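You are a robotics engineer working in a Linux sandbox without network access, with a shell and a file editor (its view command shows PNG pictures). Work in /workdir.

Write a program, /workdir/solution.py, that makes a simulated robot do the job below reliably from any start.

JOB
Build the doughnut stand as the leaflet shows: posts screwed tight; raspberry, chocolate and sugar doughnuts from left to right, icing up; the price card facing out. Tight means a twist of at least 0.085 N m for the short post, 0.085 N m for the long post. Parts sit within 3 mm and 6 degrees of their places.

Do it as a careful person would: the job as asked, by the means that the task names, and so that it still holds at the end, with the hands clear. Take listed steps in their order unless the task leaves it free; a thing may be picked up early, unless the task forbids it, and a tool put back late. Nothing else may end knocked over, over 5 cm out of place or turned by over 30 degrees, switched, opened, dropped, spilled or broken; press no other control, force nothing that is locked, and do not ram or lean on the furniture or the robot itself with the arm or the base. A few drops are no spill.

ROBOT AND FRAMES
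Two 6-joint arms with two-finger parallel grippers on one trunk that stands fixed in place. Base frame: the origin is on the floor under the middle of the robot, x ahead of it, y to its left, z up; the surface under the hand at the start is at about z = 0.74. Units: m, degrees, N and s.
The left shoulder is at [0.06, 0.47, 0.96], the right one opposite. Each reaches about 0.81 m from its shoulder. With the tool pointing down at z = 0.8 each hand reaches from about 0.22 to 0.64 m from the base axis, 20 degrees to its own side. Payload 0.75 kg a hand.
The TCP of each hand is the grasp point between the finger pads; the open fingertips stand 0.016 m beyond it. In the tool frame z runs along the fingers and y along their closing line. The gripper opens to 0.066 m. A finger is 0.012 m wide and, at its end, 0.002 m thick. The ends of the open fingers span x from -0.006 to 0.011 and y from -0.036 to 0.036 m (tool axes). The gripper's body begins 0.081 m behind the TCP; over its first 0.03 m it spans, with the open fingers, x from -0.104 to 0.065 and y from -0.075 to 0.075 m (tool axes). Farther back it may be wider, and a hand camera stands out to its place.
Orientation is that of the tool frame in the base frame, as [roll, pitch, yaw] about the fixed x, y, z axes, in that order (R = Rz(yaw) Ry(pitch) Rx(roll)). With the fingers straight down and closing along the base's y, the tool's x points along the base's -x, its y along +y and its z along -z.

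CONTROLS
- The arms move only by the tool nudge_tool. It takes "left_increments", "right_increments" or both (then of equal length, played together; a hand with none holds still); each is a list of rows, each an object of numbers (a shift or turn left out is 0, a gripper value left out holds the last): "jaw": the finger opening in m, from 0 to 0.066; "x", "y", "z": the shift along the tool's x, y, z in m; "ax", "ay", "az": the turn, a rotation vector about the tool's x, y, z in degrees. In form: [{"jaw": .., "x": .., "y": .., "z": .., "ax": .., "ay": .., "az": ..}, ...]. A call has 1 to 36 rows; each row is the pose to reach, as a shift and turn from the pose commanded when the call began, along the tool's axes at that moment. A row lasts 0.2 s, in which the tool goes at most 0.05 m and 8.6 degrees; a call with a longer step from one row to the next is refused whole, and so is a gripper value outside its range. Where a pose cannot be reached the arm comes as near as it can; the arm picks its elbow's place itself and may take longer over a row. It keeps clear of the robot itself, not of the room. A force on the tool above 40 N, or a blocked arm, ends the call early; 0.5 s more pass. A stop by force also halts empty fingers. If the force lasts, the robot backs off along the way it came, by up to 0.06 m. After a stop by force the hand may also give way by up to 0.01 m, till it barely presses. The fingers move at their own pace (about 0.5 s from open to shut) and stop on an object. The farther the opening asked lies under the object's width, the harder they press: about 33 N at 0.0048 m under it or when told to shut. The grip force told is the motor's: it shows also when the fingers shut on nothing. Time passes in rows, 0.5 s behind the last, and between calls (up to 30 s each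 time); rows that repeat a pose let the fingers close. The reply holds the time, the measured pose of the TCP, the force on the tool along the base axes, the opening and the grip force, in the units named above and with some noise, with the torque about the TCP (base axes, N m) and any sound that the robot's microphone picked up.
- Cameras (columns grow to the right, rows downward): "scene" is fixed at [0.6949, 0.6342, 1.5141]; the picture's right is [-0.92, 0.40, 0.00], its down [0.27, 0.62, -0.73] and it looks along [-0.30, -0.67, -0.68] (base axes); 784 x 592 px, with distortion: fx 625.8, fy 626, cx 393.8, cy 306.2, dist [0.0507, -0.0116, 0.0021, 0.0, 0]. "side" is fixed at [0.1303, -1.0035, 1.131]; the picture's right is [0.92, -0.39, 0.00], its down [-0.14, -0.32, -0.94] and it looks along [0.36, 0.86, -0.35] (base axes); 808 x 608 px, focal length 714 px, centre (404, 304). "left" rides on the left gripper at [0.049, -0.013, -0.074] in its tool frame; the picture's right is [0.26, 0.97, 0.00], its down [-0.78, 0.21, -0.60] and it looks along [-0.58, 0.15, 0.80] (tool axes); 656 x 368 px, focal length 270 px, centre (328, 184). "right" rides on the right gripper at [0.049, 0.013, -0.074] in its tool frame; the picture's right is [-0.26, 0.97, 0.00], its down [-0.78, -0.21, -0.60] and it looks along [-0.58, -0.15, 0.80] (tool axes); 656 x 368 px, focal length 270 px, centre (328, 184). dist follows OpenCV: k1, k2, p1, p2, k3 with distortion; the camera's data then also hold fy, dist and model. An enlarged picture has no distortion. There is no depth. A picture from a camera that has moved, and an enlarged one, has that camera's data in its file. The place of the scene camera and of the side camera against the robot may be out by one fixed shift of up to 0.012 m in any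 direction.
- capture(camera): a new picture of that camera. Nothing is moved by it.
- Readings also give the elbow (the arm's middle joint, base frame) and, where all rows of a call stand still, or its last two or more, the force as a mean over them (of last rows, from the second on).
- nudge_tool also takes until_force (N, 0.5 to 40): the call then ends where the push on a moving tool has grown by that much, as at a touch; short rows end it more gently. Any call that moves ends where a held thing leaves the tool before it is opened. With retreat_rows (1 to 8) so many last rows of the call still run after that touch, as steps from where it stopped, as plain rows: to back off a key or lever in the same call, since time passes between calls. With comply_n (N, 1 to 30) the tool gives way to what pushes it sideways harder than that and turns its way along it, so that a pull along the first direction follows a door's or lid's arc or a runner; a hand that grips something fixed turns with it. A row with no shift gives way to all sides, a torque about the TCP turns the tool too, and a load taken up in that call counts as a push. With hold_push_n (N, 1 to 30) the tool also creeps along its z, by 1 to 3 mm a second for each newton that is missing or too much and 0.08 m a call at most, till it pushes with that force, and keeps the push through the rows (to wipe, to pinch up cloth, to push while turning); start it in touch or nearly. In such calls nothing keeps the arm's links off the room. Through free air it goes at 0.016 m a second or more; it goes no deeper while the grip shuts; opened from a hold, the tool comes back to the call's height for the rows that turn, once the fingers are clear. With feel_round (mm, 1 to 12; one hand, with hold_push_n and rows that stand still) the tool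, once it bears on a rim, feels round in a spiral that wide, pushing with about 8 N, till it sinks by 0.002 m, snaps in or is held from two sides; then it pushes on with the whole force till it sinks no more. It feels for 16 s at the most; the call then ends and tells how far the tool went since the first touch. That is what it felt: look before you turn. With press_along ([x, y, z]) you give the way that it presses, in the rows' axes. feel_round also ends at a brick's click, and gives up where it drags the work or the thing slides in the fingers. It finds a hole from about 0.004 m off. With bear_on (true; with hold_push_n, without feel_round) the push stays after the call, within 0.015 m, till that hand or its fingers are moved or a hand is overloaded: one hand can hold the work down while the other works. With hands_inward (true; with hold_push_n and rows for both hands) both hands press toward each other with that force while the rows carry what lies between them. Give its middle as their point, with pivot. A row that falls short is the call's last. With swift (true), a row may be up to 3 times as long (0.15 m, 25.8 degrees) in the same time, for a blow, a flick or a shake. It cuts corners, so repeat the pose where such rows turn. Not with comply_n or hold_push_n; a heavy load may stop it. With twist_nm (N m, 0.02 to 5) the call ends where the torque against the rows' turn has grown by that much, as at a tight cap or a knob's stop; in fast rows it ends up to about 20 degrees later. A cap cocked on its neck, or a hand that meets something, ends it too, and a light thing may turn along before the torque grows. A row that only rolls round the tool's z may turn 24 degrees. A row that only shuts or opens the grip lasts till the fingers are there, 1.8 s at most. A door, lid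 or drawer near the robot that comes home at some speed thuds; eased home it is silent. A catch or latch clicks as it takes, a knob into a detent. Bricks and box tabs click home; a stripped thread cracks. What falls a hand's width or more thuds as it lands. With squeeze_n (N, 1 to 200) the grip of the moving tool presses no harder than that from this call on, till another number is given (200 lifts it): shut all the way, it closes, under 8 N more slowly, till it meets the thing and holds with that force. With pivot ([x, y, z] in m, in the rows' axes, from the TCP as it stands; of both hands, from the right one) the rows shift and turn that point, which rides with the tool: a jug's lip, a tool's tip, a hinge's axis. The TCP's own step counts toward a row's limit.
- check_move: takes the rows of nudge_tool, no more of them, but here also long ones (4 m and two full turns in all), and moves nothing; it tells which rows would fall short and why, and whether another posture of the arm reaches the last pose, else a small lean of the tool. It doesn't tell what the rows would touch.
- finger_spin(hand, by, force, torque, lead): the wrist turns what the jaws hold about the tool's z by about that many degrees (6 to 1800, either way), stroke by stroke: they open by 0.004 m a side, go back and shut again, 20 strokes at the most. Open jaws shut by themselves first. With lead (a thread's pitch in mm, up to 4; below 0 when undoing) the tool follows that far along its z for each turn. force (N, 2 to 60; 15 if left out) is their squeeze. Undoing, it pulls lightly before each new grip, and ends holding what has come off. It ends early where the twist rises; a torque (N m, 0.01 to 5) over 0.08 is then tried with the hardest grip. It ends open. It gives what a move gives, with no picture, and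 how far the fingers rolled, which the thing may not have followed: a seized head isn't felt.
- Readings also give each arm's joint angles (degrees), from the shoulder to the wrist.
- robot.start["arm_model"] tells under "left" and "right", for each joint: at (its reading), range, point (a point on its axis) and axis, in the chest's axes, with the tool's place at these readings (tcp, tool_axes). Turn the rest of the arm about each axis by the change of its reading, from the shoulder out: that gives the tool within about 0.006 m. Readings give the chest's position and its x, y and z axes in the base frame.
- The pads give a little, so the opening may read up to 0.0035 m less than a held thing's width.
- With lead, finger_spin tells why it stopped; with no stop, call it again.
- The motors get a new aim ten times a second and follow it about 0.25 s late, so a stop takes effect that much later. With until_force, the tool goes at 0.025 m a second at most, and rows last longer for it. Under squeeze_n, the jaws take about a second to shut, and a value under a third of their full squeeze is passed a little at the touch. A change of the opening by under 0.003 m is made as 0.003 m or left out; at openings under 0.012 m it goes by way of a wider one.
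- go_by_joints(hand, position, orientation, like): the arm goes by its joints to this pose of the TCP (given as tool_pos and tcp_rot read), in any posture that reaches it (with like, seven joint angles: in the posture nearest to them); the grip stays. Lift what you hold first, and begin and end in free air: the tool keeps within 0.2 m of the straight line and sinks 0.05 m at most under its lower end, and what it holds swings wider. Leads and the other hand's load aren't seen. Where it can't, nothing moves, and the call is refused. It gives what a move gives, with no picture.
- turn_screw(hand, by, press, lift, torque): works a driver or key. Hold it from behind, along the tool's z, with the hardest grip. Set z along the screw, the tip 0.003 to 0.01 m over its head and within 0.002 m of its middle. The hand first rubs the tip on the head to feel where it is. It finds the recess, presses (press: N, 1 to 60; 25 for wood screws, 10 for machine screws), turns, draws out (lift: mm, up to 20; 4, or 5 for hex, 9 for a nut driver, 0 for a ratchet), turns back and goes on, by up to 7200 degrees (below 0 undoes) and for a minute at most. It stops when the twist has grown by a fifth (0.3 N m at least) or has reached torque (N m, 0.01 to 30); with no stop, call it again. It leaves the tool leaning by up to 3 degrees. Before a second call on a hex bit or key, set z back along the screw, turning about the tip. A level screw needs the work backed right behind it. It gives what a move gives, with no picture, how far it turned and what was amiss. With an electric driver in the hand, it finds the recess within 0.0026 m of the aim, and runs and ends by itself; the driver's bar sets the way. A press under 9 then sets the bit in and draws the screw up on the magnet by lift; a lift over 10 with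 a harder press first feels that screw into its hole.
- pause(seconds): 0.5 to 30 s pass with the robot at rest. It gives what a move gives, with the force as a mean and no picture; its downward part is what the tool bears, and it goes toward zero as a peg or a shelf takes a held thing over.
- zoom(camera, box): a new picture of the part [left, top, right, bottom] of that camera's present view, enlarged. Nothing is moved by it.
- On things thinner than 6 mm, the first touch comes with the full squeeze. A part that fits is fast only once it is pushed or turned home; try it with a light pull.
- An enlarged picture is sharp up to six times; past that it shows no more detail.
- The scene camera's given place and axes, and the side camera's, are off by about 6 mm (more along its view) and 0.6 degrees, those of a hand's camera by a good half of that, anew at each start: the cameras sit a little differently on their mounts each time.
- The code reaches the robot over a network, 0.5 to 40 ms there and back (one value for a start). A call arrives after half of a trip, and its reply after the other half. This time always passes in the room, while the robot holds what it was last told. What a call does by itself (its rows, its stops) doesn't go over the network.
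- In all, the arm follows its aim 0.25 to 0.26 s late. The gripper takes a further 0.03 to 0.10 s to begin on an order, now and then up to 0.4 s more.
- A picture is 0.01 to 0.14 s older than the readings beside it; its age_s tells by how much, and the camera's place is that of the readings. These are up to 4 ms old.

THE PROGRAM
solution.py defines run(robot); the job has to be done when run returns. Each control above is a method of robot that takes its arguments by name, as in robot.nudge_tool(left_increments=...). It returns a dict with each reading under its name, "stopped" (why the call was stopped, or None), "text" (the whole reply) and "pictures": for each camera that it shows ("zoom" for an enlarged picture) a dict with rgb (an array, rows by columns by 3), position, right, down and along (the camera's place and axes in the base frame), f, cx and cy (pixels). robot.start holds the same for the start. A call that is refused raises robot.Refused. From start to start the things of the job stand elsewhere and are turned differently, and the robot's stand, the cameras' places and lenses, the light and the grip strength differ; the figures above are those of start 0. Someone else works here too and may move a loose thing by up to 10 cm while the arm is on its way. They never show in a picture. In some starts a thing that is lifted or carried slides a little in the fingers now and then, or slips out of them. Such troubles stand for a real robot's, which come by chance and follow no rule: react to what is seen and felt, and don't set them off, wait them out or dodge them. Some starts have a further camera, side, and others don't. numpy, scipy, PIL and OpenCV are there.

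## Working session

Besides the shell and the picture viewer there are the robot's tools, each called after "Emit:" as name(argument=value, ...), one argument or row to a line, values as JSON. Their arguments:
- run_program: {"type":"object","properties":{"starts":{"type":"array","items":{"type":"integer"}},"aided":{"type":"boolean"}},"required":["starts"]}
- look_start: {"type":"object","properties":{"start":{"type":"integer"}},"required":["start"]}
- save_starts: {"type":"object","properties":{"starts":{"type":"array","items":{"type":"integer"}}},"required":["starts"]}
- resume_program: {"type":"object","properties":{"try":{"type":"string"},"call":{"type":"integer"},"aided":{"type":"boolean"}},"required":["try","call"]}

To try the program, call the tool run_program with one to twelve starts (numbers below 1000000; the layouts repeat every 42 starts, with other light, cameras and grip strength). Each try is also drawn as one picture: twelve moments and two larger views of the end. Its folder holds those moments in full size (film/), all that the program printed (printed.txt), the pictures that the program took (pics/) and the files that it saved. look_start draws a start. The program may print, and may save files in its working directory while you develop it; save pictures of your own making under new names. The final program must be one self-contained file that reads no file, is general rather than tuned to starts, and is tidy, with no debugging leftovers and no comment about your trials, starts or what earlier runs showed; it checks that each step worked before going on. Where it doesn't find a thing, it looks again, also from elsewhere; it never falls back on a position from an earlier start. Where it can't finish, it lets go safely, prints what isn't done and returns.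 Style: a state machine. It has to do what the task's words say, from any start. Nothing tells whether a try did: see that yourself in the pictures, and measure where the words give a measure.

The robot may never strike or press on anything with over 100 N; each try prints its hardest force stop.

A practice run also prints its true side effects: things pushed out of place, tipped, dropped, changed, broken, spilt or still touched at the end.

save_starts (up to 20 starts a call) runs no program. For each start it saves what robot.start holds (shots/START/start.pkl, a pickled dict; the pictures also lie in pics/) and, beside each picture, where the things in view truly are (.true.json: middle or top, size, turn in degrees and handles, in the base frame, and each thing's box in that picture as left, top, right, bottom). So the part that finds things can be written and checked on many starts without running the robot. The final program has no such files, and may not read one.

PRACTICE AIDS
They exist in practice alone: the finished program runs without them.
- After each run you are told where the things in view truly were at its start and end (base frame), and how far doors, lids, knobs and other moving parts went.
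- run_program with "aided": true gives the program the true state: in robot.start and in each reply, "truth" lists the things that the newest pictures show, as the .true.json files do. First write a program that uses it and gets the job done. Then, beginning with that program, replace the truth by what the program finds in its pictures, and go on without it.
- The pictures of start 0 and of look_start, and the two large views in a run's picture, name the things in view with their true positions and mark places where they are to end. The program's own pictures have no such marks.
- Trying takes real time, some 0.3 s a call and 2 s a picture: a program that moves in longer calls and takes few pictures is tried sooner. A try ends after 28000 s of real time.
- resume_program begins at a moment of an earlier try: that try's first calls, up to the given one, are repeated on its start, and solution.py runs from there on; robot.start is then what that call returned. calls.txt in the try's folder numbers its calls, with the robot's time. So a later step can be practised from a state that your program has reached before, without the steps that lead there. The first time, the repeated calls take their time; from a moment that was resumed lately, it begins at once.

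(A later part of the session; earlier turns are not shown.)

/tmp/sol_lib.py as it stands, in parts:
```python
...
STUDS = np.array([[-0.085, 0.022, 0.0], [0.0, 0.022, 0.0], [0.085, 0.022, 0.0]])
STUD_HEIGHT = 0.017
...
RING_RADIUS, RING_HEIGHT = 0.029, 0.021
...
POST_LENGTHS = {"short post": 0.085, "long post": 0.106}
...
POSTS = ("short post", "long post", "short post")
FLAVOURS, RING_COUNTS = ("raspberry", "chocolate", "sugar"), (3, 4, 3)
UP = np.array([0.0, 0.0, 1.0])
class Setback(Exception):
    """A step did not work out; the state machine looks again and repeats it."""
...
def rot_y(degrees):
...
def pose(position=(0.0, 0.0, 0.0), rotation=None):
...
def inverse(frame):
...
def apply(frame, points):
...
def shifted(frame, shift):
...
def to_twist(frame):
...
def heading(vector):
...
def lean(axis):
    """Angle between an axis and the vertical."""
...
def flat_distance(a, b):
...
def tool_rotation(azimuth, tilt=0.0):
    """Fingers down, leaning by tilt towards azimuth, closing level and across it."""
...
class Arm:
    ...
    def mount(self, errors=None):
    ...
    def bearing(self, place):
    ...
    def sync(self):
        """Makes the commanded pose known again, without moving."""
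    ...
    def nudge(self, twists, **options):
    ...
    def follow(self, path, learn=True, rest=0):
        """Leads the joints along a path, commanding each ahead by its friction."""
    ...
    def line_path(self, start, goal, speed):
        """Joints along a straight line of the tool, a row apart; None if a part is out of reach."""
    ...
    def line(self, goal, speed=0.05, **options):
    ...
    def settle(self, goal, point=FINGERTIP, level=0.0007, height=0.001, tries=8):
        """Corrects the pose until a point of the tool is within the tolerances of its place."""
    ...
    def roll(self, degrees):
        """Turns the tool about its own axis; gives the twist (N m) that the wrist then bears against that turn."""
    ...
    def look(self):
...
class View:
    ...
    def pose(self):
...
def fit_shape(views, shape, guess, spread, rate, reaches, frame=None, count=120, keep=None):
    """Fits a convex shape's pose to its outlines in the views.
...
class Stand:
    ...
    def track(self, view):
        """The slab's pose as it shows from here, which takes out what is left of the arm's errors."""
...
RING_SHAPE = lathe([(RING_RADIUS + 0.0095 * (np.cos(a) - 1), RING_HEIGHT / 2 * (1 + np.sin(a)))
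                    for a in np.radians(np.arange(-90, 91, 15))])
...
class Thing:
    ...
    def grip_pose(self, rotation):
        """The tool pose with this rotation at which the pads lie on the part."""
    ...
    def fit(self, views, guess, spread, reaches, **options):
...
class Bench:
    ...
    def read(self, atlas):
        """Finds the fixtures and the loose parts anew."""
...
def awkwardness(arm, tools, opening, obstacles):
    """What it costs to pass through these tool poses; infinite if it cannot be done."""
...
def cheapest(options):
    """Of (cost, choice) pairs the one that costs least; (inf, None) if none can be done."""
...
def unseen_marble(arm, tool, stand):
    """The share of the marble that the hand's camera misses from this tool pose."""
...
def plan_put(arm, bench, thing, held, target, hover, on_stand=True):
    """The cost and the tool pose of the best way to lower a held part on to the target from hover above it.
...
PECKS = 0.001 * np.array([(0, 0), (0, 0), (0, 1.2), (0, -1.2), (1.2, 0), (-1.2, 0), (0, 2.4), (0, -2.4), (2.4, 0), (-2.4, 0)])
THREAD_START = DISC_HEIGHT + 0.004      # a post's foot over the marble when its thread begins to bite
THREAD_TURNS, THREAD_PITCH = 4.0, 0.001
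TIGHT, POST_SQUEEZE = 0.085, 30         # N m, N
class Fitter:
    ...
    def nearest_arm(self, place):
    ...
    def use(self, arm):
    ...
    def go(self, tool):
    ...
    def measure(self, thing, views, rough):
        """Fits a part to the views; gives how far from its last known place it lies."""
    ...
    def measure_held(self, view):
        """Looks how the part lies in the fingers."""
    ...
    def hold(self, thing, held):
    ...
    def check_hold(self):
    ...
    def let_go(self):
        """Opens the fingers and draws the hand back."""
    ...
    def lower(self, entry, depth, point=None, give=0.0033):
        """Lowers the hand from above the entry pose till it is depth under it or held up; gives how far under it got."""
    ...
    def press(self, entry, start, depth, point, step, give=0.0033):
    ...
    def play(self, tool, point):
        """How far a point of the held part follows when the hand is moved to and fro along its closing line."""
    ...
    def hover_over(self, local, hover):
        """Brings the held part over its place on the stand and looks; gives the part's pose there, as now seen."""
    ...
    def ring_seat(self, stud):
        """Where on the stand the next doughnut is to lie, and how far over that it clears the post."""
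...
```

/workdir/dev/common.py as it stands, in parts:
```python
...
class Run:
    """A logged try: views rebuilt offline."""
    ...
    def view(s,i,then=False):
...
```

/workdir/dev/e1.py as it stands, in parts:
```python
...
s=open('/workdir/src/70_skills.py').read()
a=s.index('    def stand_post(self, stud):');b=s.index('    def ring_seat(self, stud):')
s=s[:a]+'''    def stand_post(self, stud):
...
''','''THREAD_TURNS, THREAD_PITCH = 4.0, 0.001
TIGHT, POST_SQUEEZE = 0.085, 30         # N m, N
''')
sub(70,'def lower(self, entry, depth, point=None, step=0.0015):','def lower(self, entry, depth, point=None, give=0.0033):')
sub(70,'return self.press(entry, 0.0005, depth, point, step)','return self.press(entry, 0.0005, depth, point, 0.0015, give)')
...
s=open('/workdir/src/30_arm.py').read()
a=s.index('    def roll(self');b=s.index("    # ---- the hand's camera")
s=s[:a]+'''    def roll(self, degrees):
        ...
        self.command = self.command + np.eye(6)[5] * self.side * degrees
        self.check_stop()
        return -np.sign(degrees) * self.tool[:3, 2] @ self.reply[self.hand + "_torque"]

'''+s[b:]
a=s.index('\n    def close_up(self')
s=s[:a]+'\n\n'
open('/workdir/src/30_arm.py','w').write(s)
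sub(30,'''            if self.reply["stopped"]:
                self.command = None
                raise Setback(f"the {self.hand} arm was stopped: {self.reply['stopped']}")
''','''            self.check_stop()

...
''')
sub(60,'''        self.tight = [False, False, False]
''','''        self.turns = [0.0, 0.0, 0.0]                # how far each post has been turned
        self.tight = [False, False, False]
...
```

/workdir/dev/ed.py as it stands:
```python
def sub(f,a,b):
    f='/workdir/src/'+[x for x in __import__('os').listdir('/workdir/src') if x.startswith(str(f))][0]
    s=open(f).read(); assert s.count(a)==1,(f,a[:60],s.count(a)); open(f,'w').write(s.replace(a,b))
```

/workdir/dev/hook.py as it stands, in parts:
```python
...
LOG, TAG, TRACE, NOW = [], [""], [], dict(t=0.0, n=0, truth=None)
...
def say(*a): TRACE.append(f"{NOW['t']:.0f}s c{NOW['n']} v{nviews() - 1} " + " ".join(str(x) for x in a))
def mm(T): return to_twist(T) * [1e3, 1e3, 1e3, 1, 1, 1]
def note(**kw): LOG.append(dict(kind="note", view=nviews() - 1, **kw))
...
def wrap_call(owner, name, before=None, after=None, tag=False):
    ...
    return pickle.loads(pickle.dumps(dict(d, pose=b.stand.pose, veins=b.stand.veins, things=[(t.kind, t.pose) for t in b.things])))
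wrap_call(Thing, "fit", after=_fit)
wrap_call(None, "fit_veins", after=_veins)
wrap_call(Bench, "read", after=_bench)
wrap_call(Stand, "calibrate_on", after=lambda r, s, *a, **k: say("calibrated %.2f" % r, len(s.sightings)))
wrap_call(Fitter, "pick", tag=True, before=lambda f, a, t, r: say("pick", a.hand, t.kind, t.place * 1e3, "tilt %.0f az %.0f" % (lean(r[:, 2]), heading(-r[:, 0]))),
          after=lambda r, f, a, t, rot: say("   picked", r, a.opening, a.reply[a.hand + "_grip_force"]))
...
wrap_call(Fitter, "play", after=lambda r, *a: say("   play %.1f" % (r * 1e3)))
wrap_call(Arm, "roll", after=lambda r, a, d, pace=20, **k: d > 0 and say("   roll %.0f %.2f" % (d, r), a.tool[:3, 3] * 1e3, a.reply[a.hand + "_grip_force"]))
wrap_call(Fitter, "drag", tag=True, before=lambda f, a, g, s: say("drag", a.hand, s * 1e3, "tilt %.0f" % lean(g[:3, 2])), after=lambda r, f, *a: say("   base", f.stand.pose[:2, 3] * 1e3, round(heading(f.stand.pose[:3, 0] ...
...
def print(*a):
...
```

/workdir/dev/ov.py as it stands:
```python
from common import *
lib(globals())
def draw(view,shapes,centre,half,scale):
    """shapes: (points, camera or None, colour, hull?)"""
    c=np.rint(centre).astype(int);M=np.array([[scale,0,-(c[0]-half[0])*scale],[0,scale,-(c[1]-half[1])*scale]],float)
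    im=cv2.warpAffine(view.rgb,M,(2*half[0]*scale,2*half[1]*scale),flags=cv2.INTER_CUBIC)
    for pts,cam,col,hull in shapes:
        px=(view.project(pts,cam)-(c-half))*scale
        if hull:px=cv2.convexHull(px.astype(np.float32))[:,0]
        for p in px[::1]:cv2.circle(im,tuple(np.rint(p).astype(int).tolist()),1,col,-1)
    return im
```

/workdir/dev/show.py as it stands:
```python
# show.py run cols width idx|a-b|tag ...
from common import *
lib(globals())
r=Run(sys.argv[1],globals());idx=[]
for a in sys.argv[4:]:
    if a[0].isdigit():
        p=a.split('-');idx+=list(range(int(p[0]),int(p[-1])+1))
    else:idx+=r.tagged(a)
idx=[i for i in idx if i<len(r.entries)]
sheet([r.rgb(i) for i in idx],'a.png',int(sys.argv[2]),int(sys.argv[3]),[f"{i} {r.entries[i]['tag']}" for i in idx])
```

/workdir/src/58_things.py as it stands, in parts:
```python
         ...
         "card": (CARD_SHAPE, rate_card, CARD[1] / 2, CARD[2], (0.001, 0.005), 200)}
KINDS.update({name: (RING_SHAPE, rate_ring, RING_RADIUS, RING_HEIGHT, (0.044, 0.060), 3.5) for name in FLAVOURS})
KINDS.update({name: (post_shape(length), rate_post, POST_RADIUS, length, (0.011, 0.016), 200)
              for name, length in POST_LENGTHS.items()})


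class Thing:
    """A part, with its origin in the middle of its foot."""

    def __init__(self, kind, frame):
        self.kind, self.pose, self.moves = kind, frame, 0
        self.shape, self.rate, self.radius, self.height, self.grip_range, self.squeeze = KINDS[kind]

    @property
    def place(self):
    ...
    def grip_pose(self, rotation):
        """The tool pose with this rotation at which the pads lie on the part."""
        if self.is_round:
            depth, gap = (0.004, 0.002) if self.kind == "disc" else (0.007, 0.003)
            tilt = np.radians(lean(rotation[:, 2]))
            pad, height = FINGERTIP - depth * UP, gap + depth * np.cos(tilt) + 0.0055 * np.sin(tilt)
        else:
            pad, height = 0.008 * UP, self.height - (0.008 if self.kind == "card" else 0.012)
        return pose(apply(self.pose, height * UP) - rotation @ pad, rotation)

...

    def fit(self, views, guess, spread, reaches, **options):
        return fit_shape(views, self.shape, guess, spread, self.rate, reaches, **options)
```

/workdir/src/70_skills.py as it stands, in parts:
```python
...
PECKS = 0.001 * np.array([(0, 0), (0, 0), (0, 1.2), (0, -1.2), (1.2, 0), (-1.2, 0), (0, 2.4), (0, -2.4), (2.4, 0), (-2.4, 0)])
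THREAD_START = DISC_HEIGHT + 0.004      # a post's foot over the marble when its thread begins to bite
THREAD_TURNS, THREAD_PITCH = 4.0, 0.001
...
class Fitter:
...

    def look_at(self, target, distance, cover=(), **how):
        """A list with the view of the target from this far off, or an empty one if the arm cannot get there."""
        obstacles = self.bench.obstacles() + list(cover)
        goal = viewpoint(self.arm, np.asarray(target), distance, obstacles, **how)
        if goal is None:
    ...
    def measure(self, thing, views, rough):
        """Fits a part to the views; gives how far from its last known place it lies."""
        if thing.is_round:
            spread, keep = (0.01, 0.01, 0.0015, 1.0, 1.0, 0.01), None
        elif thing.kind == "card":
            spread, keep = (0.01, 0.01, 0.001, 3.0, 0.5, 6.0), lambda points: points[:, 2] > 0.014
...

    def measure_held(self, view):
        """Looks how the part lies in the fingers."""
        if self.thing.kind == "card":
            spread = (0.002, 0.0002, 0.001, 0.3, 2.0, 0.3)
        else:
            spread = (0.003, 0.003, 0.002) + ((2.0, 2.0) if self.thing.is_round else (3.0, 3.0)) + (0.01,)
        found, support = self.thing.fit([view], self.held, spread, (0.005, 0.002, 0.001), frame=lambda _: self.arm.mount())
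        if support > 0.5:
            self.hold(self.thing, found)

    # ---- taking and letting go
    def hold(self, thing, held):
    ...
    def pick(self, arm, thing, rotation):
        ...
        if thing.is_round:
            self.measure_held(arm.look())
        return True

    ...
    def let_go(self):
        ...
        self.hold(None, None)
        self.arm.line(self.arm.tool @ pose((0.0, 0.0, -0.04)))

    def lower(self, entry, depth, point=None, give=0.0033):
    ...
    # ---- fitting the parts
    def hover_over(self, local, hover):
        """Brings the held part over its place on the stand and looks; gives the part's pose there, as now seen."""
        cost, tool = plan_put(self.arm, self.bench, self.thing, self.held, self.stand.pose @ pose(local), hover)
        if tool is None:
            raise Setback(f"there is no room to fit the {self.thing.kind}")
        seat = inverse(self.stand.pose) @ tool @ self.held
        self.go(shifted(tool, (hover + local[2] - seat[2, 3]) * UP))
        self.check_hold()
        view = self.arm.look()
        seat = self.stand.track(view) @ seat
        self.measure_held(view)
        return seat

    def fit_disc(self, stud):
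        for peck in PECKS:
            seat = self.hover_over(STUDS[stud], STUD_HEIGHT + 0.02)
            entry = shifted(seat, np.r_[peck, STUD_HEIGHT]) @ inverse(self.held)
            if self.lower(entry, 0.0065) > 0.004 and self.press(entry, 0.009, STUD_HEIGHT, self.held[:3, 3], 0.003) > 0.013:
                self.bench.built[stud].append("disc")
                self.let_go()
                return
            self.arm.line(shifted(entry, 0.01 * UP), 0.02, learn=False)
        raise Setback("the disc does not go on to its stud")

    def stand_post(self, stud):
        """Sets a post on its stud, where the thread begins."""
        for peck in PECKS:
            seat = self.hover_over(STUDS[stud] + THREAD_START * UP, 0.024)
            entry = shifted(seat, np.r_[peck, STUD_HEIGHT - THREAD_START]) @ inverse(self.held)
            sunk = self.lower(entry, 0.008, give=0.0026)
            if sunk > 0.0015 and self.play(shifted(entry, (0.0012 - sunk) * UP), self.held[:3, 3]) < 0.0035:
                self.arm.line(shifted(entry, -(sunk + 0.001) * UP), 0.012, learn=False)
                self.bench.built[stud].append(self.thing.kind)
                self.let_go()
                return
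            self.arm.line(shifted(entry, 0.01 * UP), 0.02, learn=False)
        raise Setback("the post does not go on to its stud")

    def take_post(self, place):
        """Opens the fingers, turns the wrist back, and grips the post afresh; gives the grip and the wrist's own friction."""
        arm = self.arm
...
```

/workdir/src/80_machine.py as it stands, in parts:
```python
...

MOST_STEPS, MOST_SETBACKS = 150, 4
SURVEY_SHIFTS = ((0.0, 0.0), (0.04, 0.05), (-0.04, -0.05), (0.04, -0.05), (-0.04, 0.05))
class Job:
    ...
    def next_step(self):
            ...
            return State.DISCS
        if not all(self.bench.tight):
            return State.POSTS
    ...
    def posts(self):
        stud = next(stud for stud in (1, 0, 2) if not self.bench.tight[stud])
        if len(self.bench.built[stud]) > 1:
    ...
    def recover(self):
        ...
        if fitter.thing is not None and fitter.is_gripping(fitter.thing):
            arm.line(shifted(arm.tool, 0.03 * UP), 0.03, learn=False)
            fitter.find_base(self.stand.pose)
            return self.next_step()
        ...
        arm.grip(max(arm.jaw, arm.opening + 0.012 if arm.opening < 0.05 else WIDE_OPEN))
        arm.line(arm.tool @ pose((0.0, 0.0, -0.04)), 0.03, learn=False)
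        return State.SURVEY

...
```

View /workdir/out/a.png

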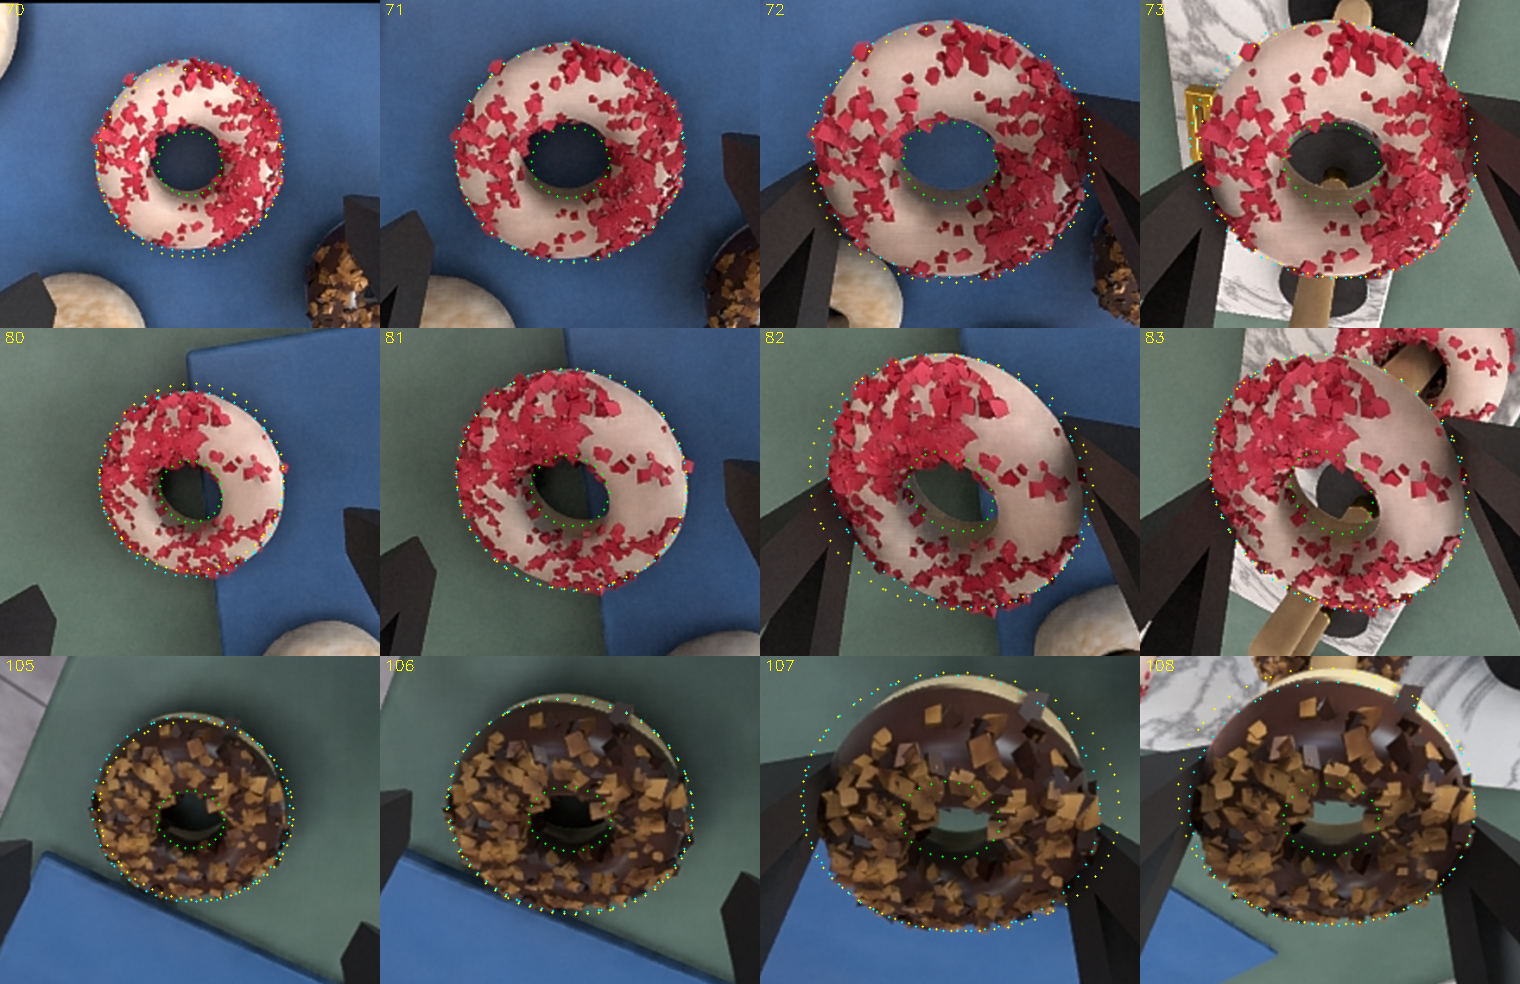

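```bash
cd /workdir/dev && cat > t23.py <<'EOF'
from ov import *
ims=[];lab=[]
for name in('022_start21','022_start1'):
    r=Run(name,globals());base=None
    for f in [n for n in r.notes if n['what']=='fit' and n['held'] and n['thing'] in FLAVOURS]:
        v=r.view(f['view'])
        if f['tag']=='pick':
            g=f['guess'];up=g[:3,2];y=np.array([0,1.,0]);y=y-up*(y@up);y/=np.linalg.norm(y)
            base=pose(g[:3,3],np.array([np.cross(y,up),y,up]).T)
        best=[]
        for sx in np.arange(0.96,1.12,0.02):
            for sy in np.arange(0.82,1.0,0.02):
                shape=RING_SHAPE*(sx,sy,1)
                found,s=fit_shape([v],shape,base,(0.002,0.0003,0.0003,0.3,0.5,0.01),rate_ring,(0.003,0.001),frame=lambda _:v.arm.mount())
                best.append((s,sx,sy,found))
        best.sort(key=lambda b:-b[0]);top=best[:5]
        print(f['view'],f['tag'],f['thing'],'open %.1f'%(v.opening*1e3),'s %.2f sx %.3f sy %.3f'%tuple(np.mean([b[:3] for b in top],0)),'w %.1f'%(58*np.mean([b[2] for b in top])),np.mean([to_twist(inverse(base)@b[3]) for b in top],0)[:5]*[1e3,1e3,1e3,1,1])
EOF
python3 t23.py
```

```text
72 pick raspberry open 50.8 s 0.87 sx 1.012 sy 0.944 w 54.8 [-0.62  0.13 -0.25  0.16  0.17]
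73 thread_ring raspberry open 50.8 s 0.66 sx 1.024 sy 0.956 w 55.4 [-0.67 -0.44 -0.07  0.18  0.17]
77 pick raspberry open 49.1 s 0.93 sx 1.024 sy 0.896 w 52.0 [-0.31 -0.23 -0.32 -0.02  0.26]
78 thread_ring raspberry open 49.1 s 0.66 sx 1.004 sy 0.884 w 51.3 [-0.39 -0.16  0.1   0.03 -0.09]
82 pick raspberry open 46.7 s 0.79 sx 1.064 sy 0.872 w 50.6 [ 1.25  0.9  -0.55 -0.1   0.91]
83 thread_ring raspberry open 46.7 s 0.59 sx 1.052 sy 0.880 w 51.0 [ 1.43  0.52 -0.27 -0.05  0.06]
87 pick chocolate open 48.8 s 0.90 sx 1.012 sy 0.852 w 49.4 [-1.69  0.35  0.28 -0.13 -0.69]
90 thread_ring chocolate open 48.8 s 0.63 sx 1.060 sy 0.884 w 51.3 [-0.25  0.06 -0.01 -0.3  -0.52]
95 pick chocolate open 47.8 s 0.84 sx 1.036 sy 0.884 w 51.3 [ 1.5  -0.8  -0.85  0.09  1.31]
98 pick chocolate open 51.0 s 0.89 sx 1.012 sy 0.884 w 51.3 [-1.41  0.06  0.14 -0.05  0.26]
99 thread_ring chocolate open 51.0 s 0.78 sx 1.028 sy 0.904 w 52.4 [-0.24  0.47 -0.42 -0.29  0.91]
104 pick chocolate open 50.2 s 0.77 sx 1.016 sy 0.868 w 50.3 [ 0.56 -0.04  0.34 -0.04 -0.26]
107 pick chocolate open 47.3 s 0.86 sx 1.040 sy 0.840 w 48.7 [ 1.68 -1.01 -0.49  0.29  0.59]
108 thread_ring chocolate open 47.3 s 0.67 sx 1.004 sy 0.904 w 52.4 [ 2.13 -0.15 -0.52  0.    0.52]
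131 pick chocolate open 49.8 s 0.86 sx 1.008 sy 0.920 w 53.4 [-0.01 -0.64 -0.44  0.13  0.32]
134 pick chocolate open 50.8 s 0.89 sx 1.060 sy 0.904 w 52.4 [ 0.84 -0.06 -0.65 -0.11  1.42]
135 thread_ring chocolate open 50.8 s 0.67 sx 1.032 sy 0.948 w 55.0 [ 0.76 -0.05 -0.88 -0.15  1.05]
67 pick raspberry open 50.5 s 0.91 sx 1.020 sy 0.900 w 52.2 [ 0.2  -0.23 -0.13  0.04  0.25]
```

```bash
cd /workdir/dev; python3 show.py 022_start21 3 520 74 79 84 91 100 136; tail -22 ../runs/022_start1/trace.txt | cut -c1-130 | head -9
```

```text
974s c645 v64    roll 50 0.22 [514.2 179.3 852.2] 29.2
979s c648 v64    roll 10 0.04 [513.5 180.  851.1] 0.3
984s c652 v64    roll 50 0.16 [514.7 180.7 853.3] 29.2
987s c654 v64 pick right raspberry [ 632. -256.  746.] tilt 30 az 20
997s c657 v65    fit raspberry  [ 3.9  0.2 -1.6  1.1 -4.2 -0. ] s0.91
998s c659 v66    fit raspberry  [ 0.7  0.1  0.1  0.1 -1.1 -0. ] s0.88
1005s c664 v67    fit raspberry held [ 5.5  0.6 -4.   2.8 -5.4  0. ] s0.78
1005s c664 v67    picked True 0.0505 2.2
1005s c664 v67 thread_ring 0
```

View /workdir/out/a.png

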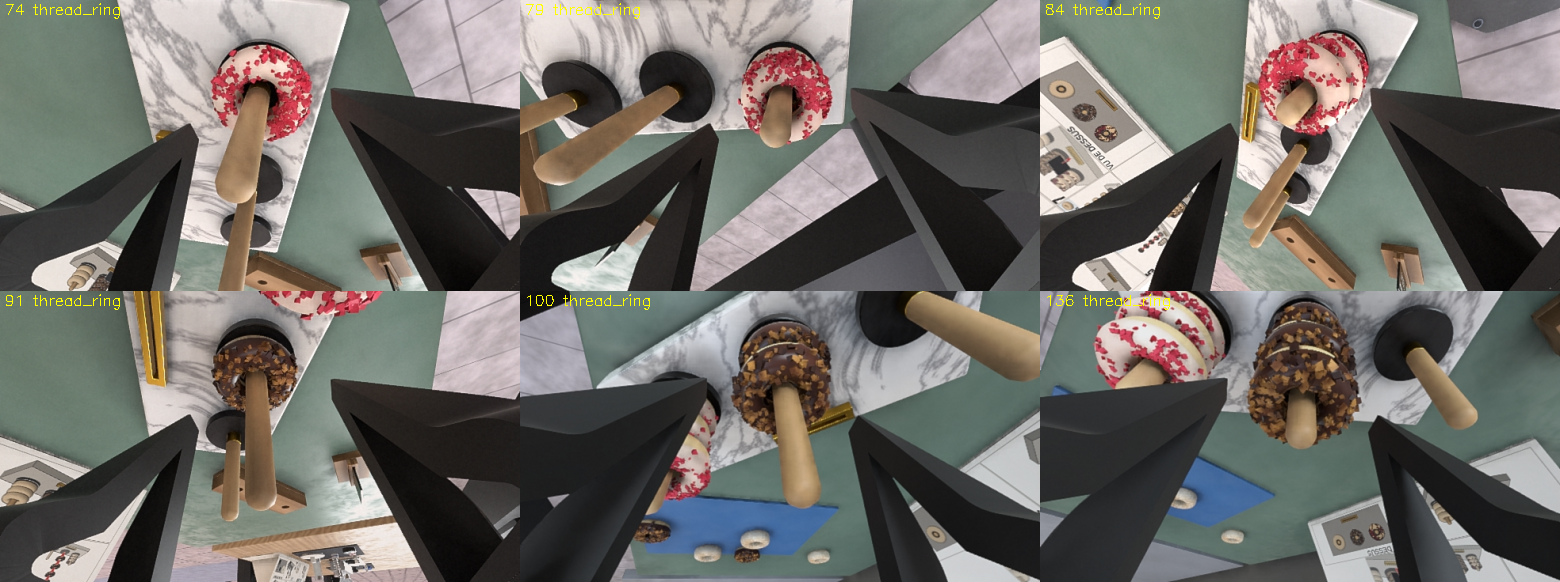

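```bash
cd /workdir/dev && cat > e2.py <<'EOF'
from ed import sub
def cut(f,a,b,new):
    import os
    f='/workdir/src/'+[x for x in os.listdir('/workdir/src') if x.startswith(str(f))][0]
    s=open(f).read();i=s.index(a);j=s.index(b,i);open(f,'w').write(s[:i]+new+s[j:])
cut(30,'    def roll(self',"    # ---- the hand's camera",'''    def roll(self, degrees, pace=20.0, **options):
        """Turns the tool about its own axis; tells whether the turn ran to its end."""
        if self.command is None:
            self.sync()
        angles = np.linspace(0, degrees, int(abs(degrees) / pace) + 2)[1:]
        self.nudge([(0, 0, 0, 0, 0, angle) for angle in angles], **options)
        self.command = None if self.reply["stopped"] else self.command + np.eye(6)[5] * self.side * degrees
        return not self.reply["stopped"]

''')
sub(30,'''            self.check_stop()

    def check_stop(self):
        if self.reply["stopped"]:
            self.command = None
            raise Setback(f"the {self.hand} arm was stopped: {self.reply['stopped']}")
''','''            if self.reply["stopped"]:
                self.command = None
                raise Setback(f"the {self.hand} arm was stopped: {self.reply['stopped']}")
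''')
cut(70,'    def measure_held(self','    # ---- taking and letting go','''    def measure_held(self, view):
        """Looks how the part lies in the fingers; gives by how much (degrees) it has swung there."""
        found, support = self.thing.fit_held(view, self.held)
        if support < 0.5:
            return 0.0
        swing = lean(found[:3, 2] @ self.held[:3, :3])
        self.hold(self.thing, found)
        return swing

''')
sub(58,'''    def fit(self, views, guess, spread, reaches, **options):
        return fit_shape(views, self.shape, guess, spread, self.rate, reaches, **options)
''','''    def fit(self, views, guess, spread, reaches, **options):
        return fit_shape(views, self.shape, guess, spread, self.rate, reaches, **options)

    def fit_held(self, view, held):
        """The part's pose in the tool frame and its support; between the pads it can only slide and swing."""
        shape, swings = apply(held, self.shape) - PAD, (0,)
        if self.kind in FLAVOURS:
            middle = shape.mean(0)
            shape = middle + (shape - middle) * (1.025, (view.opening + 0.0025) / (2 * RING_RADIUS), 1.0)
            spread = (0.0015, 0.0002, 0.0005, 0.1, 0.3, 0.01)
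        elif self.kind == "disc":
            spread = (0.003, 0.001, 0.002, 1.5, 3.0, 0.01)
        elif self.kind == "card":
            spread, swings = (0.002, 0.0002, 0.001, 0.3, 3.0, 0.3), (0, 6, -6, 12, -12, 20, -20)
        else:
            spread, swings = (0.002, 0.0005, 0.001, 1.0, 4.0, 1.0), (0, 6, -6, 12, -12, 18, -18, 26, -26, 34, -34)
        best, best_support = held, 0.0
        for swing in swings:
            found, support = fit_shape([view], shape, pose(PAD, rot_y(swing)), spread, self.rate, (0.006, 0.002, 0.001),
                                       frame=lambda _: view.arm.mount())
            if support > best_support + 0.03:
                best, best_support = found @ pose(-PAD) @ held, support
            if best_support > 0.9:
                break
        return best, best_support
''')
sub(58,'pad, height = 0.008 * UP, self.height','pad, height = PAD, self.height')
sub(58,'''class Thing:''','''PAD = 0.008 * UP    # where the pads hold a post or the card, in the tool frame


class Thing:''')
sub(58,'''for name, length in POST_LENGTHS.items()})


PAD''','''for name, length in POST_LENGTHS.items()})
PAD''')
sub(58,'(0.044, 0.060), 3.5)','(0.044, 0.060), 3.0)')
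cut(70,'    def hover_over(self','    def ring_seat(self','''    def hover_over(self, local, hover):
        """Brings the held part over its place on the stand and looks; gives the part's pose there, as now seen."""
        for _ in range(3):
            cost, tool = plan_put(self.arm, self.bench, self.thing, self.held, self.stand.pose @ pose(local), hover)
            if tool is None:
                raise Setback(f"there is no room to fit the {self.thing.kind}")
            seat = inverse(self.stand.pose) @ tool @ self.held
            self.go(shifted(tool, (hover + local[2] - seat[2, 3]) * UP))
            self.check_hold()
            view = self.arm.look()
            if self.measure_held(view) < 2.5:
                break
        return self.stand.track(view) @ seat

    def seek_stud(self, entry, depth, caught, give):
        """Lowers the held part on to a stud, wiping to and fro if it is held up; gives how far it sank."""
        point = self.held[:3, 3]
        sunk = self.lower(entry, depth, give=give)
        if sunk < caught:
            self.play(shifted(entry, -(sunk + 0.002) * UP), point)
            sunk = self.press(entry, sunk + 0.002, max(depth, sunk + 0.002), point, 0.0015, give)
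        return sunk

    def fit_disc(self, stud):
        for peck in PECKS:
            seat = self.hover_over(STUDS[stud], STUD_HEIGHT + 0.02)
            entry = shifted(seat, STUD_HEIGHT * UP) @ inverse(self.held) @ pose((peck, 0.0, 0.0))
            if (self.seek_stud(entry, 0.0065, 0.004, 0.0033) > 0.004
                    and self.press(entry, 0.009, STUD_HEIGHT, self.held[:3, 3], 0.003) > 0.013):
                self.bench.built[stud].append("disc")
                self.let_go()
                return
            self.arm.line(shifted(entry, 0.01 * UP), 0.02, learn=False)
        raise Setback("the disc does not go on to its stud")

    def stand_post(self, stud):
        """Sets a post on its stud, where the thread begins."""
        for peck in PECKS:
            seat = self.hover_over(STUDS[stud] + THREAD_START * UP, 0.024)
            entry = shifted(seat, (STUD_HEIGHT - THREAD_START) * UP) @ inverse(self.held)
            entry = shifted(entry, peck * np.cross(entry[:3, 1], UP))
            sunk = self.seek_stud(entry, 0.008, 0.003, 0.0026)
            if sunk > 0.0005 and self.play(shifted(entry, (0.0012 - sunk) * UP), self.held[:3, 3]) < 0.002:
                self.arm.line(shifted(entry, -(sunk + 0.001) * UP), 0.012, learn=False)
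                self.bench.built[stud].append(self.thing.kind)
                self.let_go()
                return
            self.arm.line(shifted(entry, 0.01 * UP), 0.02, learn=False)
        raise Setback("the post does not go on to its stud")

    def take_post(self, place):
        """Opens the fingers, turns the wrist all the way back, and grips the post afresh."""
        arm = self.arm
        arm.grip(0.03, rows=4)
        arm.settle(pose(place, tool_rotation(heading(-arm.tool[:3, 0]))), level=0.002, height=0.003, tries=2)
        arm.roll(-150 - arm.side * arm.q[5])
        grip = pose(place, tool_rotation(heading(-arm.tool[:3, 0])))
        arm.settle(grip, level=0.001, height=0.0015, tries=3)
        arm.grip(0.0, POST_SQUEEZE, rows=5)
        if not 0.011 < arm.opening < 0.016:
            raise Setback("the fingers missed the post on its stud")
        return grip

    def reach_for_post(self, stud):
        """Brings the open fingers round the top of a post that stands on its stud; gives the tool's place."""
        post = Thing(POSTS[stud], self.stand.pose @ pose(STUDS[stud] + THREAD_START * UP))
        self.use(self.nearest_arm(post.place))
        arm, obstacles = self.arm, self.bench.obstacles()
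        arm.jaw = post.open_jaw
        grips = [post.grip_pose(tool_rotation(arm.bearing(post.place) + turn)) for turn in range(-140, 141, 20)]
        above = cheapest((awkwardness(arm, [tool], arm.jaw, obstacles) + 6 * unseen_marble(arm, tool, self.stand), tool)
                         for tool in (shifted(grip, 0.03 * UP) for grip in grips))[1]
        if above is None:
            raise Setback("no hand can stand upright over the post")
        self.go(above)
        view = arm.look()
        post.pose = self.stand.track(view) @ pose(STUDS[stud] + THREAD_START * UP)
        place = post.grip_pose(above[:3, :3])[:3, 3] - 0.005 * UP
        self.measure(post, [view], rough=True)
        arm.line(pose(place, above[:3, :3]), 0.03)
        return place

    def tighten(self, stud):
        """Runs a post down its thread, twists it till the fingers slip, and measures the twist that it withstands."""
        place, bench = self.reach_for_post(stud), self.bench
        arm = self.arm
        while bench.turns[stud] < THREAD_TURNS:
            grip = self.take_post(place - bench.turns[stud] * THREAD_PITCH * UP)
            arm.line(shifted(grip, -0.001 * UP), 0.012, learn=False)
            for _ in range(4):
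                arm.roll(75)
                bench.turns[stud] += 75 / 360
                if bench.turns[stud] > THREAD_TURNS or flat_distance(arm.tool[:3, 3], place) > 0.004:
                    break
        place = place - THREAD_TURNS * THREAD_PITCH * UP
        for twist in PROOF_TWISTS:
            self.take_post(place)
            if not arm.roll(50, pace=5, twist_nm=twist):
                bench.twists[stud] = twist
                break
        for _ in range(3):
            self.take_post(place)
            arm.roll(35, pace=2.5)
        arm.grip(0.036, rows=4)
        arm.line(pose(place + 0.04 * UP, arm.tool[:3, :3]))
        if not bench.twists[stud]:
            raise Setback("the post does not come tight")

''')
sub(70,'entry = shifted(seat, STUD_HEIGHT * UP) @ inverse(self.held) @ pose((peck, 0.0, 0.0))','entry = shifted(seat, STUD_HEIGHT * UP) @ inverse(self.held) @ pose((peck, 0.0, 0.0))')
cut(70,'PECKS =','THREAD_START =','PECKS = 0.001 * np.array([0.0, 1.4, -1.4, 0.0, 2.8, -2.8, 0.7, -0.7, 4.2, -4.2])\n')
sub(70,'''TIGHT, POST_SQUEEZE = 0.085, 30         # N m, N
''','''TIGHT, POST_SQUEEZE = 0.085, 30         # N m, N
PROOF_TWISTS = 10 * (TIGHT,) + 3 * (0.07,) + 3 * (0.055,)   # a weak grip slips before the wrist feels the whole twist
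''')
sub(60,'''        self.tight = [False, False, False]
''','''        self.twists = [0.0, 0.0, 0.0]               # the twist that each post was felt to withstand
''')
sub(80,'if not all(self.bench.tight):','if not all(self.bench.twists):')
sub(80,'if not self.bench.tight[stud])','if not self.bench.twists[stud])')
sub(70,'''        self.arm.line(self.arm.tool @ pose((0.0, 0.0, -0.04)))
''','''        self.arm.line(self.arm.tool @ pose((0.0, 0.0, -0.035)))
''')
sub(70,'''        if thing.is_round:
            self.measure_held(arm.look())
''','''        self.measure_held(arm.look())
''')
sub(80,'''            arm.line(shifted(arm.tool, 0.03 * UP), 0.03, learn=False)
            fitter.find_base''','''            fitter.back_off(UP)
            fitter.find_base''')
sub(80,'''        arm.line(arm.tool @ pose((0.0, 0.0, -0.04)), 0.03, learn=False)
''','''        fitter.back_off(-arm.tool[:3, 2])
''')
sub(70,'''    def look_at(self''','''    def back_off(self, way):
        """Draws the hand back the given way, as far as the arm can."""
        for distance in (0.04, 0.02, 0.01):
            path = self.arm.line_path(self.arm.tool, shifted(self.arm.tool, distance * way), 0.03)
            if path is not None:
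                return self.arm.follow(path, learn=False)

    def look_at(self''')
h=open('hook.py').read()
h=h.replace('''d > 0 and say("   roll %.0f %.2f" % (d, r), a.tool''','''d > 0 and d != 75 and say("   roll %.0f" % d, r, k, a.tool''')
h=h.replace('''wrap_call(Thing, "fit", after=_fit)''','''wrap_call(Thing, "fit", after=_fit)
def _held(r, t, view, held):
    say("   held", t.kind, (r[0][:3, 3] - held[:3, 3]) * 1e3, mm(r[0] @ inverse(held))[3:], "s%.2f" % r[1])
    note(what="fit", thing=t.kind, views=[view.index], guess=held, found=r[0], support=r[1], held=True, tag=TAG[0])
wrap_call(Thing, "fit_held", after=_held)''')
open('hook.py','w').write(h)
EOF
python3 e2.py && sed -i 's/MOST_STEPS, MOST_SETBACKS = 150, 4/MOST_STEPS, MOST_SETBACKS = 150, 3/' ../src/80_machine.py && cat >> ed.py <<'EOF'
def cut(f,a,b,new):
    f='/workdir/src/'+[x for x in __import__('os').listdir('/workdir/src') if x.startswith(str(f))][0]
    s=open(f).read();i=s.index(a);j=s.index(b,i);open(f,'w').write(s[:i]+new+s[j:])
EOF
cat > t24.py <<'EOF'
from ov import *
import time
for name in('025','022_start4','022_start21'):
    r=Run(name,globals())
    for f in [n for n in r.notes if n['what']=='fit' and n['held']][:(3 if name=='025' else 12)]:
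        v=r.view(f['view']);t=time.time();found,s=Thing(f['thing'],np.eye(4)).fit_held(v,f['guess'])
        print(name,f['view'],f['thing'],(found[:3,3]-f['guess'][:3,3])*1e3,to_twist(found@inverse(f['guess']))[3:],'s%.2f'%s,'old',(f['found'][:3,3]-f['guess'][:3,3])*1e3,'%.1fs'%(time.time()-t))
EOF
python3 t24.py
```

```text
025 3 short post [17.34  1.34 -9.97] [-0.72 16.77  0.46] s0.95 old [ 9.57  0.93 -5.86] 0.1s
025 4 short post [ 7.92 -1.18 -3.83] [ 1.57  7.64 -0.79] s0.98 old [ 7.76 -2.6  -2.91] 0.0s
025 5 short post [ 1.92  1.37 -1.09] [-0.16  1.5  -0.03] s1.00 old [ 1.53 -0.04 -0.95] 0.0s
022_start4 36 disc [-0.79  0.3  -0.3 ] [-0.15 -0.36  0.  ] s1.00 old [-0.79  0.3  -0.29] 0.0s
022_start4 37 disc [-0.03 -0.02  0.04] [0.11 0.18 0.  ] s0.92 old [-0.03 -0.02  0.05] 0.0s
022_start4 40 disc [ 0.28 -0.03 -0.18] [ 0.28 -0.4  -0.  ] s1.00 old [ 0.29 -0.04 -0.19] 0.0s
022_start4 41 disc [-0.01 -0.   -0.03] [ 0.26  0.15 -0.  ] s0.86 old [-0.    0.   -0.03] 0.0s
022_start4 44 disc [0.94 0.24 0.45] [-0.07 -0.19  0.  ] s1.00 old [1.   0.25 0.38] 0.0s
022_start4 45 disc [ 1.08 -0.41 -0.13] [-0.13 -3.74 -0.  ] s0.94 old [ 1.15 -0.43 -0.24] 0.0s
022_start4 46 disc [-0.14  0.1   0.27] [-0.21 -0.27 -0.  ] s0.96 old [-0.16  0.09  0.29] 0.0s
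022_start4 47 disc [-0.15  0.1   0.28] [-0.1 -0.4 -0. ] s0.92 old [-0.14  0.09  0.25] 0.0s
022_start4 48 disc [ 0.1  -0.07 -0.2 ] [ 0.05  0.3  -0.  ] s0.96 old [ 0.08 -0.07 -0.18] 0.0s
022_start4 49 disc [ 0.05 -0.01 -0.07] [ 0.06  0.18 -0.  ] s0.95 old [ 0.04 -0.   -0.05] 0.0s
022_start4 53 long post [-1.79  0.13  0.27] [-0.15  0.23 -0.07] s0.99 old [-1.76  0.15  0.7 ] 0.0s
022_start4 138 short post [0.54 0.53 0.44] [-0.4   0.05  0.1 ] s1.00 old [0.54 0.55 0.59] 0.0s
022_start21 38 disc [-0.06 -0.05  0.15] [-0.32 -0.07  0.  ] s1.00 old [-0.05 -0.05  0.15] 0.0s
022_start21 39 disc [-0.03  0.02  0.05] [-0.11  0.09  0.  ] s0.95 old [-0.03  0.02  0.04] 0.0s
022_start21 42 disc [ 0.56  0.   -0.3 ] [-0.36  0.07  0.  ] s0.82 old [ 0.57  0.   -0.32] 0.0s
022_start21 43 disc [ 0.08  0.01 -0.23] [-0.16  0.41  0.  ] s0.76 old [ 0.07  0.01 -0.22] 0.0s
022_start21 47 disc [-0.18 -0.58 -0.73] [ 0.8   0.71 -0.  ] s0.75 old [-0.22 -0.57 -0.67] 0.0s
022_start21 50 disc [-0.07  0.05  0.01] [ 0.27 -0.61  0.  ] s1.00 old [-0.08  0.05  0.03] 0.0s
022_start21 51 disc [-0.14 -0.06  1.89] [ 0.07  1.03 -0.  ] s0.89 old [-0.16 -0.05  1.93] 0.0s
022_start21 55 long post [ 1.52 -0.23 -0.02] [ 0.19  0.25 -0.02] s0.97 old [ 1.53 -0.24 -0.19] 0.0s
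022_start21 60 short post [ 0.79 -0.55 -0.85] [0.54 0.4  0.09] s0.97 old [ 0.81 -0.57 -1.12] 0.0s
022_start21 65 short post [ 1.84 -1.18  0.1 ] [0.76 0.48 0.12] s1.00 old [ 1.88 -1.2  -0.1 ] 0.0s
022_start21 66 short post [1.23 0.19 0.15] [-0.1   1.19  0.12] s1.00 old [1.21 0.2  0.31] 0.0s
022_start21 67 short post [ 0.51  0.02 -0.14] [-0.05  0.33  0.08] s1.00 old [ 0.52  0.03 -0.23] 0.0s
```

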